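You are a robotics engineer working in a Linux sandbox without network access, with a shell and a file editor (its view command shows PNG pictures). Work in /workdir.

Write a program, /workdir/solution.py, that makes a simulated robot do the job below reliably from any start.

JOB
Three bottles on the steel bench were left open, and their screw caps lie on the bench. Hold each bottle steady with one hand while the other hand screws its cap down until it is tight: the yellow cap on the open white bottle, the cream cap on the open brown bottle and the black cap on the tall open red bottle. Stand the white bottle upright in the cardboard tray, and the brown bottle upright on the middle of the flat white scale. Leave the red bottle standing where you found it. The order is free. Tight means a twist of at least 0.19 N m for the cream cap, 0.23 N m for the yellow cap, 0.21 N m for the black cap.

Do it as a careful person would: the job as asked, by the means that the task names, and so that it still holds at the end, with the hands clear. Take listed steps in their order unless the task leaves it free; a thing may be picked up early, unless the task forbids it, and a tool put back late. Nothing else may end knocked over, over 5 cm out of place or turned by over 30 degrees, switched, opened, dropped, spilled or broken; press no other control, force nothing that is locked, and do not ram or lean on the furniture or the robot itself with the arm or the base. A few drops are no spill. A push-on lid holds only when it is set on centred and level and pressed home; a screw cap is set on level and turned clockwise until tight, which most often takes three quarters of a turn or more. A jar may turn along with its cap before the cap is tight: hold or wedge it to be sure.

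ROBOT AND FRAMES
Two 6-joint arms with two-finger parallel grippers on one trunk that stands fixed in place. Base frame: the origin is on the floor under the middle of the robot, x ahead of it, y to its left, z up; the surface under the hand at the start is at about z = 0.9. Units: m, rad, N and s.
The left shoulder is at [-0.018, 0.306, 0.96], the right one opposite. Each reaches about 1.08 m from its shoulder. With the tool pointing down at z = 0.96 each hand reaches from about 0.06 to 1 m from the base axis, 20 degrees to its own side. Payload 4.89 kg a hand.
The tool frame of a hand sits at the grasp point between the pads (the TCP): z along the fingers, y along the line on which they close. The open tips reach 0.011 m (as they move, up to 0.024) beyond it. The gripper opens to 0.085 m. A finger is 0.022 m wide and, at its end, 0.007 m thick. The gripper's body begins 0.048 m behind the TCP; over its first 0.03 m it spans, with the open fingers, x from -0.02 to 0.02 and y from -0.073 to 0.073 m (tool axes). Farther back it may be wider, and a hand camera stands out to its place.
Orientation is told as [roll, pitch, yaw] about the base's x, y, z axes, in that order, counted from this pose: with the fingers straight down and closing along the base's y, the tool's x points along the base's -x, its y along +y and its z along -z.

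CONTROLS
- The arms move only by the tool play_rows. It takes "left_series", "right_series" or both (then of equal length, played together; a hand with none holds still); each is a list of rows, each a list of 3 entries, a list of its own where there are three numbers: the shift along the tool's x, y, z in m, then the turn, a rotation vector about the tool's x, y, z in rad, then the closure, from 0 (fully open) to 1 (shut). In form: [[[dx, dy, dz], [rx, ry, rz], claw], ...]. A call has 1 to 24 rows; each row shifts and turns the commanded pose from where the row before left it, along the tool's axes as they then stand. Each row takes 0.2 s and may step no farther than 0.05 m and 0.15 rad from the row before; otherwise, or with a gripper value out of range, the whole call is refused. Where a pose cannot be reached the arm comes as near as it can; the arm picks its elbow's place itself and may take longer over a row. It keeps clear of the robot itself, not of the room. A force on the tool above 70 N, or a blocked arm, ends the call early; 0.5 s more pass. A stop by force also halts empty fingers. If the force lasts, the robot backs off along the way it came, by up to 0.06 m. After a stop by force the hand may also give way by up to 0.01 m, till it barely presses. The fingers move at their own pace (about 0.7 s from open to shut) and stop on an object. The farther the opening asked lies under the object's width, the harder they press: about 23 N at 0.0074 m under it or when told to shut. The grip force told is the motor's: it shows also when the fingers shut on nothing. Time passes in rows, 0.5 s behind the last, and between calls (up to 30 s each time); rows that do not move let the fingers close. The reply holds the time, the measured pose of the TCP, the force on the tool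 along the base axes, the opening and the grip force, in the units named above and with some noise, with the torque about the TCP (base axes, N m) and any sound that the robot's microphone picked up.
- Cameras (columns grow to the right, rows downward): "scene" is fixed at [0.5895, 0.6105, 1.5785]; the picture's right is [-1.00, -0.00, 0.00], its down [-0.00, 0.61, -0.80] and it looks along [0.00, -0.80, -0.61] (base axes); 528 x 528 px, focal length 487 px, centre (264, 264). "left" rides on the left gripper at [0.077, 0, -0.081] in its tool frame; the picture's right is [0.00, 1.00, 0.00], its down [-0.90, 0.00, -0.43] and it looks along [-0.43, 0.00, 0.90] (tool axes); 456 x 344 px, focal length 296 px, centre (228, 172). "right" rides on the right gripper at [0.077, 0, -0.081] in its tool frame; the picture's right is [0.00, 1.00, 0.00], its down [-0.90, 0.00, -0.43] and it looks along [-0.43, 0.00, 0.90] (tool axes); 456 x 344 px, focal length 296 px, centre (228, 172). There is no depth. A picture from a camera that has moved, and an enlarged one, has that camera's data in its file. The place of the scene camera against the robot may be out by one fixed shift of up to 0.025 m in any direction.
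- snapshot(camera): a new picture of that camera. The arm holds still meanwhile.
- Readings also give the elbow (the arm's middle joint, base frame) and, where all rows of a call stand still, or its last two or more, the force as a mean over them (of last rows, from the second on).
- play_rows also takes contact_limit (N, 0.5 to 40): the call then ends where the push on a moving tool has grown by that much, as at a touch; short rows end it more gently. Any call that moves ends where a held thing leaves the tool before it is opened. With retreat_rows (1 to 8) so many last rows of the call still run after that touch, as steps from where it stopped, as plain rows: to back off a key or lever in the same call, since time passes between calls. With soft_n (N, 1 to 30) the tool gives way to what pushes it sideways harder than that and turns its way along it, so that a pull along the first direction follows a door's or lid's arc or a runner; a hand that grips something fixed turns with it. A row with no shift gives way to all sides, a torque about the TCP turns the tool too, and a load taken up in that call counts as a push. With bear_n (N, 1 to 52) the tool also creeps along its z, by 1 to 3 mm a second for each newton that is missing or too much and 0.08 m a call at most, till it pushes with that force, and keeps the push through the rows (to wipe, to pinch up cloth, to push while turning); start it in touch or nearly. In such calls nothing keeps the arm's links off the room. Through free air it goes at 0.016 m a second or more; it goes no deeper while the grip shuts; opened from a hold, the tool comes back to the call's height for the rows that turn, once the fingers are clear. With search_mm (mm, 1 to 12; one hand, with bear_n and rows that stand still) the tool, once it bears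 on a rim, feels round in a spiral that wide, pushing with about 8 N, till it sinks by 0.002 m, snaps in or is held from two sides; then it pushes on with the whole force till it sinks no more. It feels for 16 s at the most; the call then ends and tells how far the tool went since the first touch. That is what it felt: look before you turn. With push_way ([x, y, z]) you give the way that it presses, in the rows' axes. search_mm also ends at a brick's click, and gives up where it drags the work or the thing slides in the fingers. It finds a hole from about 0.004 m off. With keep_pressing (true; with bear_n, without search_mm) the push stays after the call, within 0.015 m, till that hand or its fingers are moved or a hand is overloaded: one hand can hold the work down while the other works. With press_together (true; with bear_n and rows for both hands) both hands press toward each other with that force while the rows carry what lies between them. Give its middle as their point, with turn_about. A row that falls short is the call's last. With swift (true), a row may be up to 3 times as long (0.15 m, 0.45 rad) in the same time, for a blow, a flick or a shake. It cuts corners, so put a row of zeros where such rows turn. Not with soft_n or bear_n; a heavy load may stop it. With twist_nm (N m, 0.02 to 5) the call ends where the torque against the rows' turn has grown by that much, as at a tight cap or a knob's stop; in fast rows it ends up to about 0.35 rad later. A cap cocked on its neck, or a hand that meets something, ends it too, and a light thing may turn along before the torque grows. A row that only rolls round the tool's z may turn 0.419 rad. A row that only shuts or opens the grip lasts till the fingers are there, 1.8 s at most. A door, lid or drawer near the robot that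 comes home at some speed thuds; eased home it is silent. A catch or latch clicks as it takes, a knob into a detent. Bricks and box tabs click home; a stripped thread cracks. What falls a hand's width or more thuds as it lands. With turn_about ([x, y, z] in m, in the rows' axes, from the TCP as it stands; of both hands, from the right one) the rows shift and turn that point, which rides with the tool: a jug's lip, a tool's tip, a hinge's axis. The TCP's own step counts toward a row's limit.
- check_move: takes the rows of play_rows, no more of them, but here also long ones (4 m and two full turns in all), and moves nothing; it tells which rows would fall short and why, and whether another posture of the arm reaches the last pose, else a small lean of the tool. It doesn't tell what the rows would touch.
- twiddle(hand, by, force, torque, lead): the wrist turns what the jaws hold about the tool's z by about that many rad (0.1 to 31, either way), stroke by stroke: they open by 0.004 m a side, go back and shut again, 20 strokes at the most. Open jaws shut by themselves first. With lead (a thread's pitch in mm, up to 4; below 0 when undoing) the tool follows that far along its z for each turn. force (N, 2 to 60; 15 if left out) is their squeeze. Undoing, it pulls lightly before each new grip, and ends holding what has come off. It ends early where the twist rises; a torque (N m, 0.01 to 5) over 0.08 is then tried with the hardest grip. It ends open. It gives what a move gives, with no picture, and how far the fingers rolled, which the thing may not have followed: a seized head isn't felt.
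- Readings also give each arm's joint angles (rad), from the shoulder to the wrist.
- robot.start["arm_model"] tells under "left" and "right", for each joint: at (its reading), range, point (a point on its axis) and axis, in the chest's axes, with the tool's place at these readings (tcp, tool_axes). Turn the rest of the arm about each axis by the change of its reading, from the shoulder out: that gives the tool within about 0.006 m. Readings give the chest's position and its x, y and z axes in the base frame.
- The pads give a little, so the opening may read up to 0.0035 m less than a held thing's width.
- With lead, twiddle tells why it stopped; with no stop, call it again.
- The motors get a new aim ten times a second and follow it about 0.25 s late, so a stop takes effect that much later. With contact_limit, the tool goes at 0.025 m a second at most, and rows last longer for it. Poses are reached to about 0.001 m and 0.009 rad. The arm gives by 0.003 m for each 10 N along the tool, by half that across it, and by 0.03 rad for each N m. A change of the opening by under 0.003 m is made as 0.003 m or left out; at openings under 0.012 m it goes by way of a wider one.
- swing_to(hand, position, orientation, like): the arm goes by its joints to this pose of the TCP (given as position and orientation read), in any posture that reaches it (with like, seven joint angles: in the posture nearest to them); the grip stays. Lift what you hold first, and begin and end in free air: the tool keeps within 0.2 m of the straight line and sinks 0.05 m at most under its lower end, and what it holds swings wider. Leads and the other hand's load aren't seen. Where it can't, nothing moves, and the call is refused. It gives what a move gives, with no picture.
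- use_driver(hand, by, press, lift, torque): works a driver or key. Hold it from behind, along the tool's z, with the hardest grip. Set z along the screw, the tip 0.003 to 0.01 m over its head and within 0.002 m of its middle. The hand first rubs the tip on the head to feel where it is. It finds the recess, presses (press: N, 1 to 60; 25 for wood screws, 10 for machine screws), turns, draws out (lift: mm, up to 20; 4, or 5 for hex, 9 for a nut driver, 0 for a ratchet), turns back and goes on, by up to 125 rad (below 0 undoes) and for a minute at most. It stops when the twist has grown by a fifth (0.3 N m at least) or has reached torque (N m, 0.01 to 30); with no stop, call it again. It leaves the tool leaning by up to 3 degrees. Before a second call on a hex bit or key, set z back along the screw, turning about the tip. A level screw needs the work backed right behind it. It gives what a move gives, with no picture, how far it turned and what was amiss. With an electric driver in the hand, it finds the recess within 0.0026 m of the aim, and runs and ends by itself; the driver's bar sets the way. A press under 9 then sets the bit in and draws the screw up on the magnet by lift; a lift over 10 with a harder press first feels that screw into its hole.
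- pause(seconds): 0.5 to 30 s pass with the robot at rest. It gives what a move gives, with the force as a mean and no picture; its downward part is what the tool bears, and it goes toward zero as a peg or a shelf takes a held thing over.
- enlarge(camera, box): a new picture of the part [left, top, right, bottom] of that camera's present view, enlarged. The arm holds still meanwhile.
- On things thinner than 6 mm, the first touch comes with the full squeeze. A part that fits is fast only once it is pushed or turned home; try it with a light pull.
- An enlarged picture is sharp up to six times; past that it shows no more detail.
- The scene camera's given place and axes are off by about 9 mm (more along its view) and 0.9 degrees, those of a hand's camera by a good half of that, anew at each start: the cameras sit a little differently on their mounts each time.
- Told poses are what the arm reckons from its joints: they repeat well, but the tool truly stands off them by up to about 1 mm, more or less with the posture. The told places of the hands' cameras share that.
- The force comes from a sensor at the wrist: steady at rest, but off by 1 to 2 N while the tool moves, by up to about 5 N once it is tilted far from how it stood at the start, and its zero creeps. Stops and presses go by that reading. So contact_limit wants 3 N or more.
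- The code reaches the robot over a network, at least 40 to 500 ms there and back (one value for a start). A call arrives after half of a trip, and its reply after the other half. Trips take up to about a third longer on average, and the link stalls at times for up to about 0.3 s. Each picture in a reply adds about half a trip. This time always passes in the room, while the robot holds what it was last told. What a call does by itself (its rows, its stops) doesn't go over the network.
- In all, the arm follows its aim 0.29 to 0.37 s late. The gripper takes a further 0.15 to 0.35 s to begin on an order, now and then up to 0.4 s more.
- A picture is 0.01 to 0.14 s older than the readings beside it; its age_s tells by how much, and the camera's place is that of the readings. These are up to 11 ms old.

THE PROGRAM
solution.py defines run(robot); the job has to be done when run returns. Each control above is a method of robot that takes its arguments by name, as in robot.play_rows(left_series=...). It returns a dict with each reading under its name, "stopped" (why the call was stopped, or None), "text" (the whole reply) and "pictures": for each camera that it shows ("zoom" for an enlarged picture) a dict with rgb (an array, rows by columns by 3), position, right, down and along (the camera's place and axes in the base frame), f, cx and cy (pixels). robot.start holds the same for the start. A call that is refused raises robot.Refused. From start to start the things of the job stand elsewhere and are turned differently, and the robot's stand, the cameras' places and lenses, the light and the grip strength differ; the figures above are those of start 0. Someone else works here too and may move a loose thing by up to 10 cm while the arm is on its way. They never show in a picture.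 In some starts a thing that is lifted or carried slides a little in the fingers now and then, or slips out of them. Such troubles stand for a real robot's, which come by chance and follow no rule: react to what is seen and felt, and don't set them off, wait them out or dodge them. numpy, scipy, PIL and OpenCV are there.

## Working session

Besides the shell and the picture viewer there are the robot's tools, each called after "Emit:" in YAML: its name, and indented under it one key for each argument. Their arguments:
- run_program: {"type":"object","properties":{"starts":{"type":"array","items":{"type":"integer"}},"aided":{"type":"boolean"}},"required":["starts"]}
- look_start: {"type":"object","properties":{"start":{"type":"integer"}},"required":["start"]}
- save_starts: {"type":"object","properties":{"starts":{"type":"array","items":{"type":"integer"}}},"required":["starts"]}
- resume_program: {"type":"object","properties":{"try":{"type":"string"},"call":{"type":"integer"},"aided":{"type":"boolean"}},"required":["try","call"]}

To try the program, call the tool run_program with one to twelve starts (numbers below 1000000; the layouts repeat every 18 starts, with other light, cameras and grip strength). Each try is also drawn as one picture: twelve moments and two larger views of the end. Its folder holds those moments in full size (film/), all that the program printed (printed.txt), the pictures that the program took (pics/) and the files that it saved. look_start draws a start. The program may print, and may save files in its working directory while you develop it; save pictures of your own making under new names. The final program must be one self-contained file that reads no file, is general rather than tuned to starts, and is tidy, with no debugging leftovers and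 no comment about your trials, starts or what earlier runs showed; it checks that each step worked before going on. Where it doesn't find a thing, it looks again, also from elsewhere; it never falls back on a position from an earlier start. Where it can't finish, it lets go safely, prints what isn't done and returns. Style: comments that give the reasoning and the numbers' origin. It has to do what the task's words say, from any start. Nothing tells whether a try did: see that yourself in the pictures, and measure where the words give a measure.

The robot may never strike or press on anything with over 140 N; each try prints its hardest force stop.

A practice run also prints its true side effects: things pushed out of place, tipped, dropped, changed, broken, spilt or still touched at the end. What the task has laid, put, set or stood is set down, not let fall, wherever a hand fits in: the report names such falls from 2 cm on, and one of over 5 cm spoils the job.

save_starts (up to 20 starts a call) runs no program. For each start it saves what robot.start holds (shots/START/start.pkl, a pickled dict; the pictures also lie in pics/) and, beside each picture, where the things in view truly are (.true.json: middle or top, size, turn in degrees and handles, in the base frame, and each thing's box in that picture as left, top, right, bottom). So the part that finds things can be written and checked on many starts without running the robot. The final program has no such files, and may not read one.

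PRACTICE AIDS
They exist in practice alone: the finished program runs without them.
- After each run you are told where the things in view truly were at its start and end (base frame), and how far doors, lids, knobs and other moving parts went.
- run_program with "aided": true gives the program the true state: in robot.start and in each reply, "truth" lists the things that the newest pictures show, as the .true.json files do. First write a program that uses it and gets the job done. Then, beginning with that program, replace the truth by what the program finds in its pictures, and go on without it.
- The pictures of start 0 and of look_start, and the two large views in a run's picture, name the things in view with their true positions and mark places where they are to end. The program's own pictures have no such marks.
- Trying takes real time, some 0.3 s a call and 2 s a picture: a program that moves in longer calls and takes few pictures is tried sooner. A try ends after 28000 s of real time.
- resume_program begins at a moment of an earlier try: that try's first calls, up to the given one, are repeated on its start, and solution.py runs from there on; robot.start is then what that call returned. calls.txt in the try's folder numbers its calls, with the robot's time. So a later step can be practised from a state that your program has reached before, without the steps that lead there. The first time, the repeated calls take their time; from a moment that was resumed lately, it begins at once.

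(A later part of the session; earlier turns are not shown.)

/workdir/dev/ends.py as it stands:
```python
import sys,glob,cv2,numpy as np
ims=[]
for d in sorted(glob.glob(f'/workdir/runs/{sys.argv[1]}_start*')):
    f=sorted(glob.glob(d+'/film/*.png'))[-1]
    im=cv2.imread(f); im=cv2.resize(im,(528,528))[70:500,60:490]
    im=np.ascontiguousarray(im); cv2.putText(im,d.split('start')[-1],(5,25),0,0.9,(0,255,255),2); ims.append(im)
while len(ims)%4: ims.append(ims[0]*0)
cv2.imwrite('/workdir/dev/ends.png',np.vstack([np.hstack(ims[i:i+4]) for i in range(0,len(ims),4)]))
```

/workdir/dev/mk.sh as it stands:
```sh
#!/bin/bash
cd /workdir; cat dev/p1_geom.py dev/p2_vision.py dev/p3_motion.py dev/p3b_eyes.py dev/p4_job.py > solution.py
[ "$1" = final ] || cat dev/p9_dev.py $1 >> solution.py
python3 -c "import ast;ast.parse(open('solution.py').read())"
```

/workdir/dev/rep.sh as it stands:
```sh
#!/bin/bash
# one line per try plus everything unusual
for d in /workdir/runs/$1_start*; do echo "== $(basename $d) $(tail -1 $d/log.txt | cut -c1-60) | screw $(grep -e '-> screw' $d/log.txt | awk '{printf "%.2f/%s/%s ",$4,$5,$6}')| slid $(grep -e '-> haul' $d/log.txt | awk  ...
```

```bash
cd /workdir; sed -i 's/im=cv2.resize(im,(528,528))\[70:500,60:490\]/h,w=im.shape[:2]; im=cv2.resize(im[:,(w-h)\/\/2:(w+h)\/\/2],(430,430))/' dev/ends.py; python3 dev/ends.py 024; grep -v "  play" runs/024_start151/log.txt | sed -n '30,75p' | cut -c1-200
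```

```text
 157.4 finish #76 brown
 157.4 cap_bottle #76 brown
 161.7 calibrate #78 right brown
 165.9   look v15 brown [0.692, -0.065, -0.0, 0.0, 0.0] shift 3.5 match 0.486 seen 1.0 err  cpu 2.6
 175.2   look v16 brown [0.691, -0.063, -0.0, 0.0, 0.0] shift 1.2 match 0.516 seen 1.0 err  cpu 1.0
 175.2   -> calibrate [1.877, 2.827, -0.98, -2.976, -0.791, 0.0]
 175.2 pick_cap #84 right cream
 183.8   look v17 cream [0.499, -0.08, -0.0, 0.0, 0.0] shift 2.4 match 0.753 seen 1.0 err  cpu 0.2
 190.7 hold #92 right brown
 195.5   look v18 brown [0.693, -0.065, -0.0, 0.0, 0.0] shift 1.6 match 0.4 seen 1.0 err  cpu 0.3
 201.2   look v19 brown [0.693, -0.065, -0.0, 0.0, 0.0] shift 0.4 match 0.417 seen 1.0 err  cpu 0.3
 205.4 seat #101 right brown 3.126
 210.2   look v20 brown [0.692, -0.065, -0.0, 0.0, 0.0] shift 1.4 match 0.35 seen 0.984 err  cpu 0.9
 217.9 screw #107 right brown 3.126 -2.474
 246.8   -> screw 7.696 0.27 0.014
 252.2 watch #124 scale
 255.9   look v21 scale [0.872, -0.177, 0.004, 0.0, 0.0] shift 1.3 match 0.729 seen 1.0 err  cpu 0.5
 255.9 carry #127 brown
 255.9 approach #127 brown
 265.2   -> approach left [0.11, 0.004, 0.96, 0.067] [[0.69, -0.062, 1.012, -1.009, 0.96], [0.69, -0.062, 1.075, -1.009, 0.96], [0.871, -0.174, 1.075, -1.024, 0.96], [0.871, -0.174, 1.03, -1.024, 0.96
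 265.2   look v22 brown [0.691, -0.064, -0.0, 0.0, 0.0] shift 1.1 match 0.412 seen 0.851 err  cpu 0.0
 269.3 haul #135 left
 274.9   tilt v23 0.0
 277.5   -> haul slid 36.692
 280.3 watch #141 scale brown
 283.4   look v24 brown [0.869, -0.179, -0.0, 0.018, 0.0] shift 4.2 match 0.497 seen 1.0 err  cpu 0.2
 283.4   look v24 scale [0.872, -0.177, 0.004, 0.0, 0.0] shift 0.6 match 0.668 seen 0.913 err  cpu 0.3
 283.4 finish #144 red
 283.4 cap_bottle #144 red
 289.3 calibrate #146 right red
 289.3   -> calibrate [1.877, 2.827, -0.98, -2.976, -0.791, 0.0]
 289.3 pick_cap #146 right black
 295.3   look v25 black [0.48, -0.28, -0.0, 0.0, 0.0] shift 2.3 match 0.482 seen 1.0 err  cpu 0.1
 303.6 hold #156 right red
 308.7   look v26 red [0.641, -0.329, -0.039, 0.0, 0.0] shift 1.4 match 0.555 seen 0.964 err  cpu 0.3
 315.4   look v27 red [0.641, -0.329, -0.039, 0.0, 0.0] shift 0.1 match 0.559 seen 0.957 err  cpu 0.7
 320.0 seat #165 right red 2.726
 324.8   look v28 red [0.645, -0.33, -0.031, 0.0, 0.0] shift 4.1 match 0.555 seen 1.0 err  cpu 0.4
 331.9 screw #169 right red 2.726 -2.874
 361.9   -> screw 7.733 0.32 -0.003
 367.3 watch #187 red
 369.5   look v29 red [0.64, -0.329, -0.031, 0.0, 0.0] shift 4.6 match 0.639 seen 1.0 err  cpu 0.3
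 369.5 finish #190 white
 369.5 watch #190 tray white
 375.7   look v30 white [0.906, 0.117, -0.0, 0.004, 0.0] shift 0.5 match 0.68 seen 1.0 err  cpu 0.3
 375.7   look v30 tray [0.903, 0.115, 1.025, 0.0, 0.0] shift 3.2 match 0.571 seen 0.944 err  cpu 0.3
```

View /workdir/dev/ends.png

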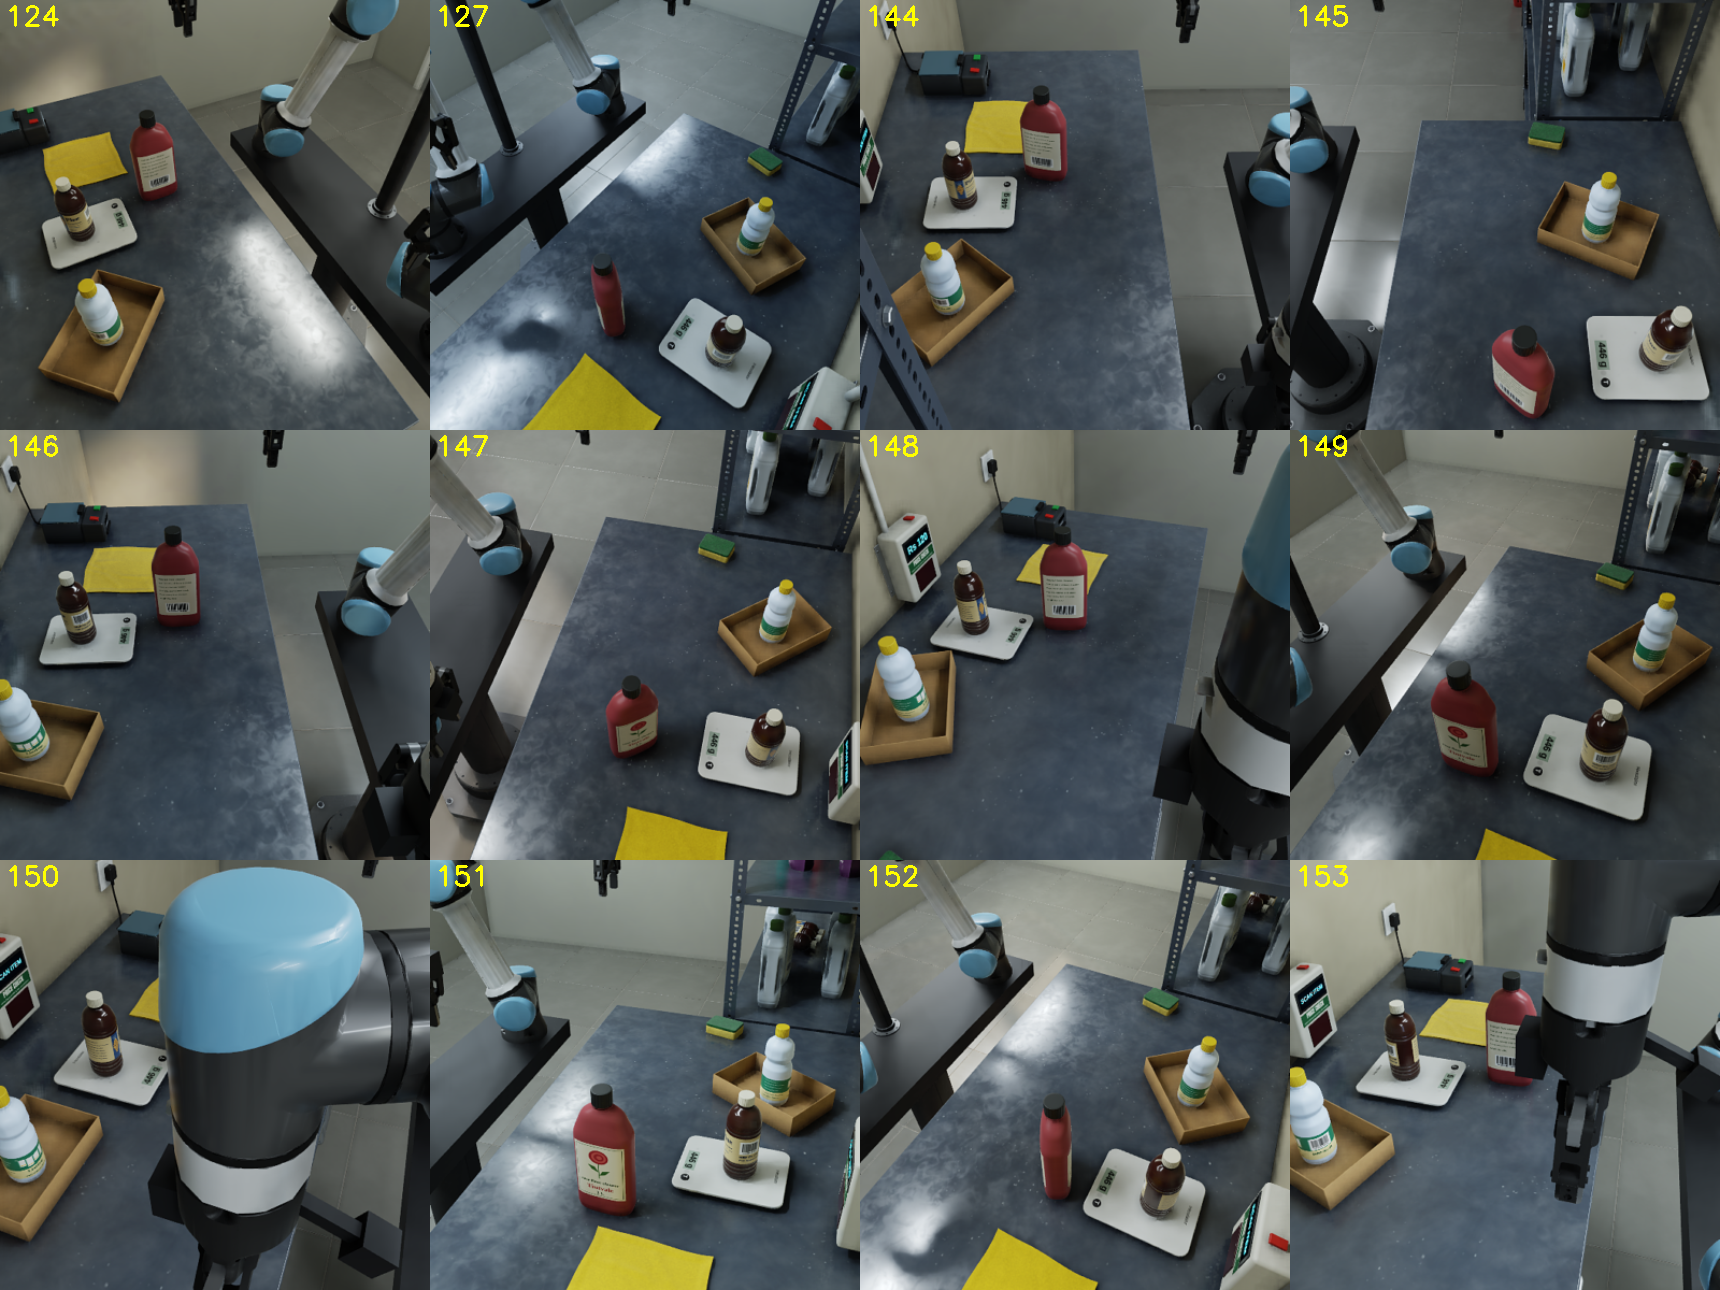

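```bash
cd /workdir; dev/mk.sh
```

```text
(no output)
```

Emit:
run_program:
  starts: [154,155,156,157,158,159,160,161,162,163,164,165]

```text
start 154: the program ran to its end; ended at 467 s after 237 calls; force stops 0; side effects: none; picture: runs/025_start154/film.png
truly, at the start (base frame, m): fabric whitener bottle middle [0.692, 0.173, 0.998], turned 162.0 degrees; pine disinfectant bottle middle [0.622, 0.02, 0.992], turned -90.0 degrees; red floor cleaner bottle middle [0.622, -0.18, 1.033], turned 0.0 degrees; display tray top [0.94, 0.18, 0.904], turned -43.0 degrees; kitchen scale pan top [0.86, -0.11, 0.918], turned -90.0 degrees; black cap middle [0.53, -0.18, 0.914], turned -90.0 degrees
truly, at the end (base frame, m): fabric whitener bottle middle [0.942, 0.18, 1.002], turned -174.0 degrees; pine disinfectant bottle middle [0.86, -0.11, 1.01], turned -91.0 degrees; red floor cleaner bottle middle [0.622, -0.18, 1.033], turned 0.0 degrees; display tray top [0.94, 0.18, 0.904], turned -43.0 degrees; kitchen scale pan top [0.86, -0.11, 0.918], turned -90.0 degrees
truly, parts that move: kitchen scale tare button slides from 0 (shut) to 2 (open) mm: -0 at the start, -0 to -0 on the way, -0 at the end; top bench drawer slides from 0 (shut) to 400 (open) mm: 0 at the start, 0 to 0 on the way, 0 at the end; middle bench drawer slides from 0 (shut) to 400 (open) mm: 0 at the start, 0 to 0 on the way, 0 at the end; price checker switch turns from 8 (shut) to -8 (open) degrees: -8 at the start, -8 to -8 on the way, -8 at the end; left cupboard door turns from 0 (shut) to 100 (open) degrees: 0 at the start, 0 to 0 on the way, 0 at the end

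start 155: the program ran to its end; ended at 557 s after 242 calls; force stops 0; side effects: none; picture: runs/025_start155/film.png
truly, at the start (base frame, m): fabric whitener bottle middle [0.74, 0.17, 0.998], turned -90.0 degrees; pine disinfectant bottle middle [0.74, -0.03, 0.992], turned -90.0 degrees; red floor cleaner bottle middle [0.74, -0.23, 1.033], turned 0.0 degrees; display tray top [0.96, 0.1, 0.904], turned 0.0 degrees; kitchen scale pan top [0.978, -0.16, 0.918], turned -90.0 degrees
truly, at the end (base frame, m): fabric whitener bottle middle [0.962, 0.102, 1.002], turned -74.0 degrees; pine disinfectant bottle middle [0.981, -0.164, 1.01], turned -113.0 degrees; red floor cleaner bottle middle [0.74, -0.23, 1.033], turned 0.0 degrees; kitchen scale pan top [0.978, -0.16, 0.918], turned -90.0 degrees; black cap middle [0.74, -0.23, 1.156], turned 7.0 degrees
truly, parts that move: kitchen scale tare button slides from 0 (shut) to 2 (open) mm: -0 at the start, -0 to -0 on the way, -0 at the end; price checker switch turns from 8 (shut) to -8 (open) degrees: -8 at the start, -8 to -8 on the way, -8 at the end
Looking again, since the yellow cap has left the fingers.

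start 156: the program ran to its end; ended at 404 s after 203 calls; force stops 0; side effects: none; picture: runs/025_start156/film.png
truly, at the start (base frame, m): fabric whitener bottle middle [0.697, 0.158, 0.998], turned -54.0 degrees; pine disinfectant bottle middle [0.678, -0.15, 0.992], turned 50.0 degrees; red floor cleaner bottle middle [0.677, -0.358, 1.033], turned -71.0 degrees; display tray top [0.953, 0.033, 0.904], turned 163.0 degrees; kitchen scale pan top [0.985, -0.26, 0.918], turned -90.0 degrees; yellow cap middle [0.55, 0.09, 0.911], turned -90.0 degrees
truly, at the end (base frame, m): fabric whitener bottle middle [0.955, 0.032, 1.002], turned -39.0 degrees; pine disinfectant bottle middle [0.987, -0.26, 1.01], turned 52.0 degrees; red floor cleaner bottle middle [0.677, -0.358, 1.033], turned -71.0 degrees; display tray top [0.953, 0.033, 0.904], turned 163.0 degrees; kitchen scale pan top [0.985, -0.26, 0.918], turned -90.0 degrees; black cap middle [0.677, -0.358, 1.156], turned -9.0 degrees
truly, parts that move: kitchen scale tare button slides from 0 (shut) to 2 (open) mm: -0 at the start, -0 to -0 on the way, -0 at the end; price checker switch turns from 8 (shut) to -8 (open) degrees: -8 at the start, -8 to -8 on the way, -8 at the end

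start 157: the program ran to its end; ended at 463 s after 239 calls; force stops 0; side effects: none; picture: runs/025_start157/film.png
truly, at the start (base frame, m): fabric whitener bottle middle [0.727, 0.099, 0.998], turned 64.0 degrees; pine disinfectant bottle middle [0.674, -0.03, 0.992], turned -90.0 degrees; red floor cleaner bottle middle [0.674, -0.23, 1.033], turned 0.0 degrees; display tray top [0.943, 0.198, 0.904], turned 42.0 degrees; kitchen scale pan top [0.912, -0.16, 0.918], turned -90.0 degrees
truly, at the end (base frame, m): fabric whitener bottle middle [0.943, 0.197, 1.002], turned 93.0 degrees; pine disinfectant bottle middle [0.906, -0.161, 1.01], turned -92.0 degrees; red floor cleaner bottle middle [0.674, -0.23, 1.033], turned 0.0 degrees; display tray top [0.943, 0.198, 0.904], turned 42.0 degrees; kitchen scale pan top [0.912, -0.16, 0.918], turned -90.0 degrees; black cap middle [0.674, -0.23, 1.156], turned 35.0 degrees
truly, parts that move: kitchen scale tare button slides from 0 (shut) to 2 (open) mm: -0 at the start, -0 to -0 on the way, -0 at the end; price checker switch turns from 8 (shut) to -8 (open) degrees: -8 at the start, -8 to -8 on the way, -8 at the end

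start 158: the program ran to its end; ended at 579 s after 238 calls; force stops 0; side effects: none; picture: runs/025_start158/film.png
truly, at the start (base frame, m): fabric whitener bottle middle [0.739, 0.049, 0.998], turned -46.0 degrees; pine disinfectant bottle middle [0.735, -0.184, 0.992], turned -41.0 degrees; red floor cleaner bottle middle [0.692, -0.28, 1.033], turned 0.0 degrees; display tray top [0.972, 0.069, 0.904], turned 119.0 degrees; kitchen scale pan top [0.93, -0.21, 0.918], turned -90.0 degrees; yellow cap middle [0.6, 0.14, 0.911], turned -90.0 degrees
truly, at the end (base frame, m): fabric whitener bottle middle [0.969, 0.071, 1.002], turned -30.0 degrees; pine disinfectant bottle middle [0.936, -0.217, 1.01], turned -15.0 degrees; red floor cleaner bottle middle [0.692, -0.28, 1.033], turned 0.0 degrees; kitchen scale pan top [0.93, -0.21, 0.918], turned -90.0 degrees; black cap middle [0.692, -0.28, 1.156], turned -10.0 degrees
truly, parts that move: kitchen scale tare button slides from 0 (shut) to 2 (open) mm: -0 at the start, -0 to -0 on the way, -0 at the end

start 159: the program ran to its end; ended at 470 s after 217 calls; force stops 0; side effects: none; picture: runs/025_start159/film.png
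truly, at the start (base frame, m): fabric whitener bottle middle [0.68, -0.012, 0.998], turned -76.0 degrees; pine disinfectant bottle middle [0.691, -0.127, 0.992], turned 142.0 degrees; red floor cleaner bottle middle [0.643, -0.33, 1.033], turned 0.0 degrees; display tray top [0.958, -0.023, 0.904], turned -53.0 degrees; kitchen scale pan top [0.881, -0.26, 0.918], turned -90.0 degrees; black cap middle [0.53, -0.33, 0.914], turned -90.0 degrees; cream cap middle [0.55, -0.13, 0.909], turned -90.0 degrees
truly, at the end (base frame, m): fabric whitener bottle middle [0.959, -0.021, 1.002], turned -34.0 degrees; pine disinfectant bottle middle [0.879, -0.259, 1.01], turned 138.0 degrees; red floor cleaner bottle middle [0.643, -0.33, 1.033], turned 0.0 degrees; display tray top [0.958, -0.023, 0.904], turned -53.0 degrees; black cap middle [0.643, -0.33, 1.156], turned -28.0 degrees
truly, parts that move: kitchen scale tare button slides from 0 (shut) to 2 (open) mm: -0 at the start, -0 to -0 on the way, -0 at the end; price checker switch turns from 8 (shut) to -8 (open) degrees: -8 at the start, -8 to -8 on the way, -8 at the end

start 160: the program ran to its end; ended at 511 s after 223 calls; force stops 0; side effects: none; picture: runs/025_start160/film.png
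truly, at the start (base frame, m): fabric whitener bottle middle [0.579, 0.068, 0.998], turned 44.0 degrees; pine disinfectant bottle middle [0.591, -0.101, 0.992], turned 138.0 degrees; red floor cleaner bottle middle [0.542, -0.28, 1.033], turned 0.0 degrees; display tray top [0.795, 0.088, 0.904], turned -43.0 degrees; kitchen scale pan top [0.78, -0.21, 0.918], turned -90.0 degrees; yellow cap middle [0.45, 0.14, 0.911], turned -90.0 degrees; black cap middle [0.43, -0.28, 0.914], turned -90.0 degrees; cream cap middle [0.45, -0.08, 0.909], turned -90.0 degrees
truly, at the end (base frame, m): fabric whitener bottle middle [0.792, 0.085, 1.002], turned 71.0 degrees; pine disinfectant bottle middle [0.779, -0.214, 1.01], turned 139.0 degrees; red floor cleaner bottle middle [0.542, -0.281, 1.033], turned 0.0 degrees; display tray top [0.795, 0.088, 0.904], turned -43.0 degrees; kitchen scale pan top [0.78, -0.21, 0.918], turned -90.0 degrees; black cap middle [0.542, -0.281, 1.156], turned -51.0 degrees
truly, parts that move: kitchen scale tare button slides from 0 (shut) to 2 (open) mm: -0 at the start, -0 to -0 on the way, -0 at the end; price checker switch turns from 8 (shut) to -8 (open) degrees: -8 at the start, -8 to -8 on the way, -8 at the end

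start 161: the program ran to its end; ended at 430 s after 216 calls; force stops 0; side effects: none; picture: runs/025_start161/film.png
truly, at the start (base frame, m): fabric whitener bottle middle [0.592, 0.187, 0.998], turned 30.0 degrees; pine disinfectant bottle middle [0.628, 0.058, 0.992], turned 105.0 degrees; red floor cleaner bottle middle [0.653, -0.167, 1.033], turned 150.0 degrees; display tray top [0.866, 0.199, 0.904], turned 166.0 degrees; kitchen scale pan top [0.857, -0.11, 0.918], turned -90.0 degrees; black cap middle [0.43, -0.18, 0.914], turned -90.0 degrees; yellow cap middle [0.45, 0.24, 0.911], turned -90.0 degrees; cream cap middle [0.45, 0.02, 0.909], turned -90.0 degrees
truly, at the end (base frame, m): fabric whitener bottle middle [0.869, 0.2, 1.002], turned 36.0 degrees; pine disinfectant bottle middle [0.861, -0.11, 1.01], turned 101.0 degrees; red floor cleaner bottle middle [0.653, -0.168, 1.033], turned 149.0 degrees; display tray top [0.866, 0.199, 0.904], turned 166.0 degrees; kitchen scale pan top [0.857, -0.11, 0.918], turned -90.0 degrees; black cap middle [0.653, -0.168, 1.156], turned 8.0 degrees
truly, parts that move: kitchen scale tare button slides from 0 (shut) to 2 (open) mm: -0 at the start, -0 to -0 on the way, -0 at the end; price checker switch turns from 8 (shut) to -8 (open) degrees: -8 at the start, -8 to -8 on the way, -8 at the end

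start 162: the program ran to its end; ended at 408 s after 211 calls; force stops 0; side effects: none; picture: runs/025_start162/film.png
truly, at the start (base frame, m): fabric whitener bottle middle [0.675, 0.013, 0.998], turned 55.0 degrees; pine disinfectant bottle middle [0.687, -0.186, 0.992], turned -127.0 degrees; red floor cleaner bottle middle [0.693, -0.373, 1.033], turned -14.0 degrees; display tray top [0.896, 0.031, 0.904], turned 139.0 degrees; kitchen scale pan top [0.895, -0.26, 0.918], turned -90.0 degrees; black cap middle [0.53, -0.33, 0.914], turned -90.0 degrees
truly, at the end (base frame, m): fabric whitener bottle middle [0.899, 0.029, 1.002], turned 73.0 degrees; pine disinfectant bottle middle [0.894, -0.268, 1.01], turned -135.0 degrees; red floor cleaner bottle middle [0.693, -0.374, 1.033], turned -14.0 degrees; display tray top [0.896, 0.031, 0.904], turned 139.0 degrees; kitchen scale pan top [0.895, -0.26, 0.918], turned -90.0 degrees; black cap middle [0.693, -0.374, 1.156], turned -21.0 degrees
truly, parts that move: kitchen scale tare button slides from 0 (shut) to 2 (open) mm: -0 at the start, -0 to -0 on the way, -0 at the end; price checker switch turns from 8 (shut) to -8 (open) degrees: -8 at the start, -8 to -8 on the way, -8 at the end; printer power switch turns from 8 (shut) to -8 (open) degrees: 8 at the start, 8 to 8 on the way, 8 at the end

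start 163: the program ran to its end; ended at 394 s after 206 calls; force stops 0; side effects: none; picture: runs/025_start163/film.png
truly, at the start (base frame, m): fabric whitener bottle middle [0.679, 0.187, 0.998], turned 105.0 degrees; pine disinfectant bottle middle [0.722, -0.13, 0.992], turned -90.0 degrees; red floor cleaner bottle middle [0.694, -0.332, 1.033], turned 140.0 degrees; display tray top [0.88, 0.046, 0.904], turned -116.0 degrees; kitchen scale pan top [0.96, -0.26, 0.918], turned -90.0 degrees; black cap middle [0.53, -0.33, 0.914], turned -90.0 degrees; yellow cap middle [0.55, 0.09, 0.911], turned -90.0 degrees; cream cap middle [0.55, -0.13, 0.909], turned -90.0 degrees
truly, at the end (base frame, m): fabric whitener bottle middle [0.882, 0.046, 1.002], turned 98.0 degrees; pine disinfectant bottle middle [0.962, -0.259, 1.01], turned -91.0 degrees; red floor cleaner bottle middle [0.694, -0.332, 1.033], turned 139.0 degrees; kitchen scale pan top [0.96, -0.26, 0.918], turned -90.0 degrees; black cap middle [0.694, -0.332, 1.156], turned -23.0 degrees
truly, parts that move: kitchen scale tare button slides from 0 (shut) to 2 (open) mm: -0 at the start, -0 to -0 on the way, -0 at the end; price checker switch turns from 8 (shut) to -8 (open) degrees: -8 at the start, -8 to -8 on the way, -8 at the end

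start 164: the program ran to its end; ended at 529 s after 253 calls; force stops 0; side effects: none; picture: runs/025_start164/film.png
truly, at the start (base frame, m): fabric whitener bottle middle [0.629, 0.095, 0.998], turned -157.0 degrees; pine disinfectant bottle middle [0.677, -0.11, 0.992], turned 108.0 degrees; red floor cleaner bottle middle [0.596, -0.33, 1.033], turned 0.0 degrees; display tray top [0.889, 0.045, 0.904], turned 75.0 degrees; kitchen scale pan top [0.834, -0.26, 0.918], turned -90.0 degrees; yellow cap middle [0.5, 0.09, 0.911], turned -90.0 degrees
truly, at the end (base frame, m): fabric whitener bottle middle [0.888, 0.045, 1.002], turned -144.0 degrees; pine disinfectant bottle middle [0.83, -0.258, 1.01], turned 101.0 degrees; red floor cleaner bottle middle [0.596, -0.33, 1.033], turned 0.0 degrees; display tray top [0.889, 0.045, 0.904], turned 75.0 degrees; kitchen scale pan top [0.834, -0.26, 0.918], turned -90.0 degrees; black cap middle [0.596, -0.33, 1.156], turned 25.0 degrees
truly, parts that move: kitchen scale tare button slides from 0 (shut) to 2 (open) mm: -0 at the start, -0 to -0 on the way, -0 at the end; price checker switch turns from 8 (shut) to -8 (open) degrees: -8 at the start, -8 to -8 on the way, -8 at the end; left cupboard door turns from 0 (shut) to 100 (open) degrees: 0 at the start, 0 to 0 on the way, 0 at the end
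Looking again, since the left hand fell short (stopped in row 7 (left hand): the held thing left the tool; the commanded pose is now the measured one).

start 165: the program ran to its end; ended at 686 s after 267 calls; force stops 0; side effects: none; picture: runs/025_start165/film.png
truly, at the start (base frame, m): fabric whitener bottle middle [0.703, 0.061, 0.998], turned 10.0 degrees; pine disinfectant bottle middle [0.666, -0.048, 0.992], turned 67.0 degrees; red floor cleaner bottle middle [0.627, -0.193, 1.033], turned 37.0 degrees; display tray top [0.917, 0.196, 0.904], turned 132.0 degrees; kitchen scale pan top [0.913, -0.16, 0.918], turned -90.0 degrees; black cap middle [0.48, -0.23, 0.914], turned -90.0 degrees; yellow cap middle [0.5, 0.19, 0.911], turned -90.0 degrees; cream cap middle [0.5, -0.03, 0.909], turned -90.0 degrees
truly, at the end (base frame, m): fabric whitener bottle middle [0.915, 0.194, 1.002], turned 19.0 degrees; pine disinfectant bottle middle [0.914, -0.16, 1.01], turned 65.0 degrees; red floor cleaner bottle middle [0.628, -0.194, 1.033], turned 36.0 degrees; display tray top [0.917, 0.196, 0.904], turned 132.0 degrees; kitchen scale pan top [0.913, -0.16, 0.918], turned -90.0 degrees; black cap middle [0.628, -0.194, 1.156], turned 45.0 degrees
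truly, parts that move: kitchen scale tare button slides from 0 (shut) to 2 (open) mm: -0 at the start, -0 to -0 on the way, -0 at the end; top bench drawer slides from 0 (shut) to 400 (open) mm: 0 at the start, 0 to 0 on the way, 0 at the end; price checker switch turns from 8 (shut) to -8 (open) degrees: -8 at the start, -8 to -8 on the way, -8 at the end
Looking again, since the left hand fell short (stopped in row 5 (left hand): the held thing left the tool; the commanded pose is now the measured one).
```

```bash
cd /workdir; dev/mk.sh final; dev/rep.sh 025
```

```text
== 025_start154  467.2 END cpu 79.479 calls 237 views 35 | screw 7.65/0.33/0.008 7.64/0.29/0.016 7.67/0.28/0.002 | slid 0.811 -0.219 0.211 -0.395 | search 1
== 025_start155  557.1 END cpu 207.274 calls 242 views 38 | screw 7.65/0.28/0.01 7.72/0.34/0.001 7.70/0.33/0.008 | slid 0.31 -1.489 | search 2
  52.9 ODD 28 left {}  3 (left hand): the held thing left the tool; the commanded pose is now the  [599.7, 189.0, 977.2, 0.003, -0.0] w 0.0 F [-0.3, 0.8, -0.1] M -0.01 
  52.9 SETBACK in cap_bottle the yellow cap has left the fingers
  52.9 SETBACK in finish the yellow cap has left the fingers
== 025_start156  404.0 END cpu 71.046 calls 203 views 32 | screw 7.66/0.31/0.007 7.77/0.29/0.009 7.65/0.29/0.0 | slid -0.189 -0.39 | search 1
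== 025_start157  462.9 END cpu 79.871 calls 239 views 35 | screw 7.70/0.28/0.007 7.71/0.27/0.007 7.66/0.28/0.001 | slid 0.192 -0.304 0.411 -0.51 | search 2
== 025_start158  578.5 END cpu 76.396 calls 238 views 34 | screw 7.79/0.37/0.004 7.71/0.3/0.004 7.71/0.32/0.001 | slid 0.192 -0.09 0.096 | search 2
== 025_start159  470.0 END cpu 67.548 calls 217 views 32 | screw 7.67/0.31/0.006 7.70/0.28/0.011 7.72/0.31/0.002 | slid 1.792 3.011 -0.798 | search 2
== 025_start160  510.8 END cpu 68.323 calls 223 views 33 | screw 7.66/0.31/0.007 7.85/0.3/0.012 7.72/0.31/0.002 | slid 0.092 11.892 -0.398 | search 3
== 025_start161  429.6 END cpu 73.59 calls 216 views 35 | screw 7.62/0.32/0.008 7.68/0.26/0.01 7.66/0.28/0.001 | slid 26.611 3.292 | search 2
== 025_start162  408.1 END cpu 66.887 calls 211 views 33 | screw 7.75/0.34/0.007 7.74/0.33/0.01 7.65/0.3/0.001 | slid -0.308 -0.108 | search 2
== 025_start163  394.2 END cpu 69.532 calls 206 views 32 | screw 7.66/0.32/0.007 7.74/0.29/0.011 7.72/0.35/0.002 | slid -1.308 -0.39 | search 1
== 025_start164  528.9 END cpu 111.222 calls 253 views 41 | screw 7.72/0.35/0.009 7.81/0.27/0.009 7.71/0.33/0.0 | slid -0.808 40.692 25.392 | search 1
 310.9 ODD 148 left {}  7 (left hand): the held thing left the tool; the commanded pose is now the  [672.7, -107.1, 1082.3, -1.075, 0.976] w 0.03 F [1.0, -0.1, 11.3] M -0.24 
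 310.9 SETBACK in haul the left hand fell short (stopped in row 7 (left hand): the held thing left the tool; the commanded pose is now the measured one)
 310.9 SETBACK in carry the left hand fell short (stopped in row 7 (left hand): the held thing left the tool; the commanded pose is now the measured one)
 310.9 SETBACK in finish the left hand fell short (stopped in row 7 (left hand): the held thing left the tool; the commanded pose is now the measured one)
== 025_start165  685.5 END cpu 209.481 calls 267 views 45 | screw 7.73/0.32/0.008 7.68/0.31/0.011 7.64/0.27/0.008 | slid -0.39 0.6 0.5 19.292 | search 1
 171.5 ODD 68 left {}  5 (left hand): the held thing left the tool; the commanded pose is now the  [701.6, 63.2, 1092.0, -1.032, 0.975] w 0.033 F [-2.4, 1.7, 15.6] M 0.21 
 171.5 SETBACK in haul the left hand fell short (stopped in row 5 (left hand): the held thing left the tool; the commanded pose is now the measured one)
 171.5 SETBACK in carry the left hand fell short (stopped in row 5 (left hand): the held thing left the tool; the commanded pose is now the measured one)
 171.5 SETBACK in finish the left hand fell short (stopped in row 5 (left hand): the held thing left the tool; the commanded pose is now the measured one)
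 392.6 BRING room 3.857
```

```bash
cd /workdir; python3 dev/ends.py 025; sed -n '/haul #6/,/finish #/p' runs/025_start165/log.txt | head -24 | cut -c1-260; grep -A8 "ODD 148" runs/025_start164/log.txt | cut -c1-260
```

```text
 168.7 haul #67 left
 171.5 ODD 68 left {}  5 (left hand): the held thing left the tool; the commanded pose is now the  [701.6, 63.2, 1092.0, -1.032, 0.975] w 0.033 F [-2.4, 1.7, 15.6] M 0.21 
 171.5 SETBACK in haul the left hand fell short (stopped in row 5 (left hand): the held thing left the tool; the commanded pose is now the measured one)
 171.5 SETBACK in carry the left hand fell short (stopped in row 5 (left hand): the held thing left the tool; the commanded pose is now the measured one)
 171.5 SETBACK in finish the left hand fell short (stopped in row 5 (left hand): the held thing left the tool; the commanded pose is now the measured one)
 171.5 recover #68 white
 172.9   play 69 left {'contact_limit': 5}  3 (left hand): the force on the tool changed by as much as was asked; the c [702.0, 63.1, 1094.2, -1.033, 0.978] w 0.03 F [-1.4, 0.6, 0.4] M 0.1 
 184.0 survey #75
 226.0   -> survey v16 {'white': ([0.703, 0.05, 0.0, 0.0, 0.0], ''), 'brown': ([0.665, -0.048, 0.0, 0.0, 0.0], ''), 'red': ([0.626, -0.193, 0.668, 0.0, 0.0], ''), 'tray': ([0.914, 0.189, -0.833, 0.0, 0.0], ''), 'scale': ([0.914, -0.159, 0.004, 0.0, 0.0], ''), 
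 226.0 finish #87 brown
 310.9 ODD 148 left {}  7 (left hand): the held thing left the tool; the commanded pose is now the  [672.7, -107.1, 1082.3, -1.075, 0.976] w 0.03 F [1.0, -0.1, 11.3] M -0.24 
 310.9 SETBACK in haul the left hand fell short (stopped in row 7 (left hand): the held thing left the tool; the commanded pose is now the measured one)
 310.9 SETBACK in carry the left hand fell short (stopped in row 7 (left hand): the held thing left the tool; the commanded pose is now the measured one)
 310.9 SETBACK in finish the left hand fell short (stopped in row 7 (left hand): the held thing left the tool; the commanded pose is now the measured one)
 310.9 recover #148 brown
 312.1   play 149 left {'contact_limit': 5}  3 (left hand): the force on the tool changed by as much as was asked; the c [674.2, -107.9, 1082.7, -1.076, 0.969] w 0.03 F [1.2, 1.1, -0.2] M -0.29 
 312.1   -> haul slid 40.692
 323.5 survey #155
 346.0   -> survey v27 {'white': ([0.886, 0.045, -0.0, 0.004, 0.0], ''), 'brown': ([0.677, -0.118, 0.0, 0.0, 0.0], ''), 'red': ([0.595, -0.328, 0.031, 0.0, 0.0], ''), 'tray': ([0.889, 0.044, 1.313, 0.0, 0.0], ''), 'scale': ([0.831, -0.256, 0.004, 0.0, 0.0], ''
```

View /workdir/dev/ends.png

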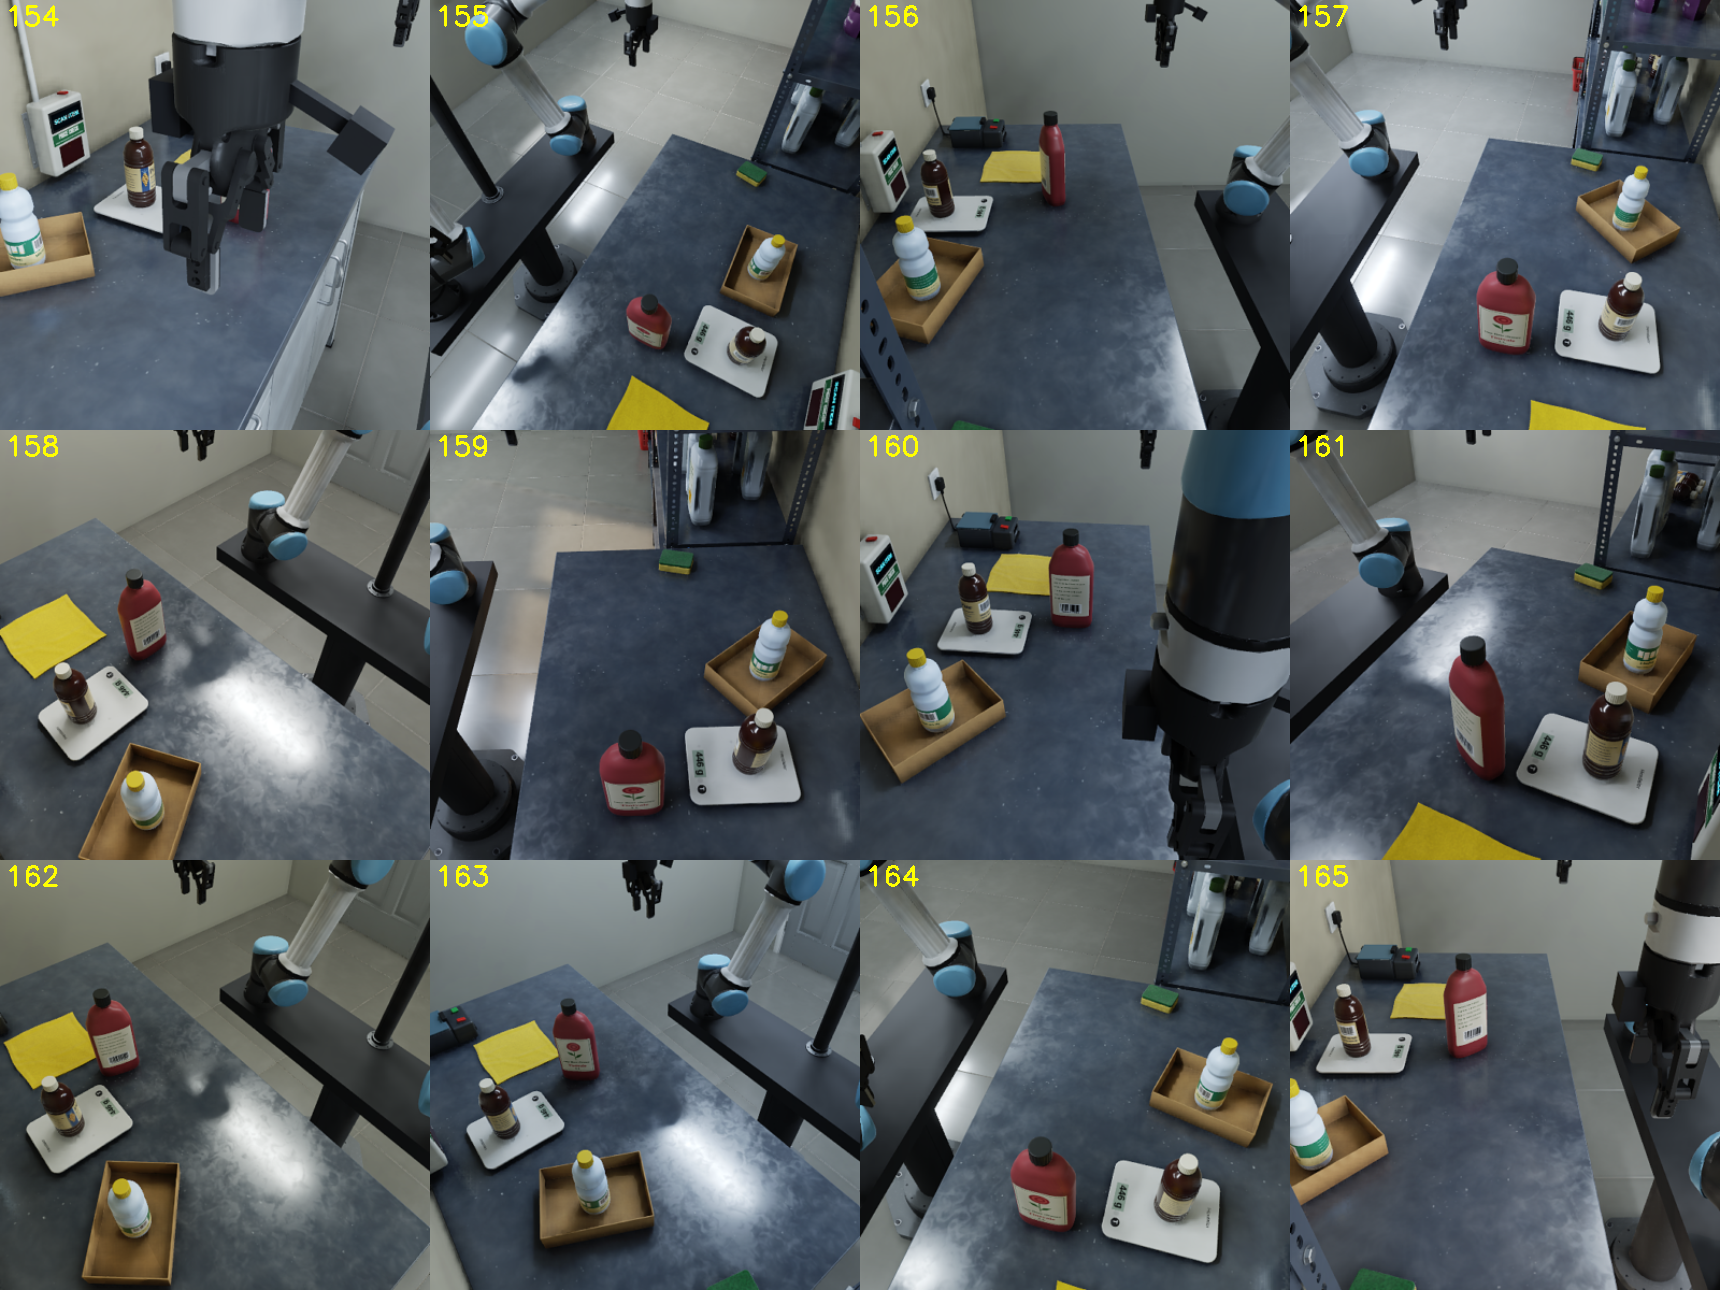

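```bash
cd /workdir; for s in 155 165 164; do grep -E "survey" runs/025_start$s/log.txt | cut -c1-700; done; grep -E "survey" runs/024_start144/log.txt | cut -c1-700
```

```text
   7.6 survey #6
   7.6   -> survey v4 {'white': ([0.738, 0.165, 0.0, 0.0, 0.0], ''), 'brown': ([0.738, -0.035, -0.0, 0.0, 0.0], ''), 'red': ([0.74, -0.23, -0.022, 0.0, 0.0], ''), 'tray': ([0.958, 0.095, 0.004, 0.0, 0.0], ''), 'scale': ([0.981, -0.158, -0.004, 0.0, 0.0], ''), 'yellow': ([0.597, 0.183, 0.0, 0.0, 0.0], ''), 'cream': ([0.603, -0.029, 0.0, 0.0, 0.0], ''), 'black': ([0.582, -0.23, 0.0, 0.0, 0.0], '')}  
  62.5 survey #34
  70.4   -> survey v10 {'white': ([0.741, 0.17, -0.0, 0.0, 0.0], ''), 'brown': ([0.741, -0.028, 0.0, 0.0, 0.0], ''), 'red': ([0.74, -0.23, -0.031, 0.0, 0.0], ''), 'tray': ([0.964, 0.103, 0.013, 0.0, 0.0], ''), 'scale': ([0.982, -0.158, -0.004, 0.0, 0.0], ''), 'yellow': ([0.601, 0.19, 0.0, 0.0, 0.0], ''), 'cream': ([0.602, -0.031, 0.0, 0.0, 0.0], ''), 'black': ([0.581, -0.229, 0.0, 0.0, 0.0], '')}  
   7.0 survey #6
   7.0   -> survey v4 {'white': ([0.7, 0.059, 0.0, 0.0, 0.0], ''), 'brown': ([0.665, -0.048, 0.0, 0.0, 0.0], ''), 'red': ([0.626, -0.193, 0.668, 0.0, 0.0], ''), 'tray': ([0.913, 0.193, -0.833, 0.0, 0.0], ''), 'scale': ([0.914, -0.159, 0.004, 0.0, 0.0], ''), 'yellow': ([0.497, 0.19, -0.0, 0.0, 0.0], ''), 'cream': ([0.496, -0.032, 0.0, 0.0, 0.0], ''), 'black': ([0.48, -0.23, 0.0, 0.0, 0.0], '')}  
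 184.0 survey #75
 226.0   -> survey v16 {'white': ([0.703, 0.05, 0.0, 0.0, 0.0], ''), 'brown': ([0.665, -0.048, 0.0, 0.0, 0.0], ''), 'red': ([0.626, -0.193, 0.668, 0.0, 0.0], ''), 'tray': ([0.914, 0.189, -0.833, 0.0, 0.0], ''), 'scale': ([0.914, -0.159, 0.004, 0.0, 0.0], ''), 'yellow': ([0.5, 0.19, -0.0, 0.0, 0.0], ''), 'cream': ([0.5, -0.03, 0.0, 0.0, 0.0], ''), 'black': ([0.48, -0.23, -0.0, 0.0, 0.0], '')}  
   6.7 survey #6
   6.7   -> survey v4 {'white': ([0.628, 0.095, 0.0, 0.0, 0.0], ''), 'brown': ([0.675, -0.108, -0.0, 0.0, 0.0], ''), 'red': ([0.595, -0.328, 0.039, 0.0, 0.0], ''), 'tray': ([0.888, 0.05, 1.322, 0.0, 0.0], ''), 'scale': ([0.833, -0.256, 0.004, 0.0, 0.0], ''), 'yellow': ([0.496, 0.093, -0.0, 0.0, 0.0], ''), 'cream': ([0.499, -0.13, 0.0, 0.0, 0.0], ''), 'black': ([0.479, -0.326, 0.0, 0.0, 0.0], '')}  
 323.5 survey #155
 346.0   -> survey v27 {'white': ([0.886, 0.045, -0.0, 0.004, 0.0], ''), 'brown': ([0.677, -0.118, 0.0, 0.0, 0.0], ''), 'red': ([0.595, -0.328, 0.031, 0.0, 0.0], ''), 'tray': ([0.889, 0.044, 1.313, 0.0, 0.0], ''), 'scale': ([0.831, -0.256, 0.004, 0.0, 0.0], ''), 'yellow': ([0.5, 0.09, -0.0, 0.0, 0.0], ''), 'cream': ([0.5, -0.13, -0.0, 0.0, 0.0], ''), 'black': ([0.477, -0.327, -0.0, 0.0, 0.0], '')}  
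   6.9 survey #6
   6.9   -> survey v4 {'white': ([0.678, 0.012, 0.0, 0.0, 0.0], ''), 'brown': ([0.685, -0.187, 0.0, 0.0, 0.0], ''), 'red': ([0.692, -0.371, -0.231, 0.0, 0.0], ''), 'tray': ([0.899, 0.029, -0.711, 0.0, 0.0], ''), 'scale': ([0.894, -0.258, 0.004, 0.0, 0.0], ''), 'yellow': ([0.551, 0.09, 0.0, 0.0, 0.0], ''), 'cream': ([0.552, -0.131, 0.0, 0.0, 0.0], ''), 'black': ([0.529, -0.33, 0.0, 0.0, 0.0], '')}  
 359.7 survey #161
 368.2   -> survey v27 {'white': ([0.894, 0.028, -0.0, 0.004, 0.0], ''), 'brown': ([0.89, -0.256, -0.0, 0.018, 0.0], ''), 'red': ([0.692, -0.37, -0.223, 0.0, 0.0], ''), 'tray': ([0.897, 0.03, -0.711, 0.0, 0.0], ''), 'scale': ([0.891, -0.256, 0.004, 0.0, 0.0], ''), 'yellow': ([0.55, 0.09, -0.0, 0.0, 0.0], ''), 'cream': ([0.549, -0.13, -0.0, 0.0, 0.0], ''), 'black': ([0.537, -0.328, 0.0, 0.0, 0.0], '')}  
```

```bash
cd /workdir; dev/mk.sh
```

```text
(no output)
```

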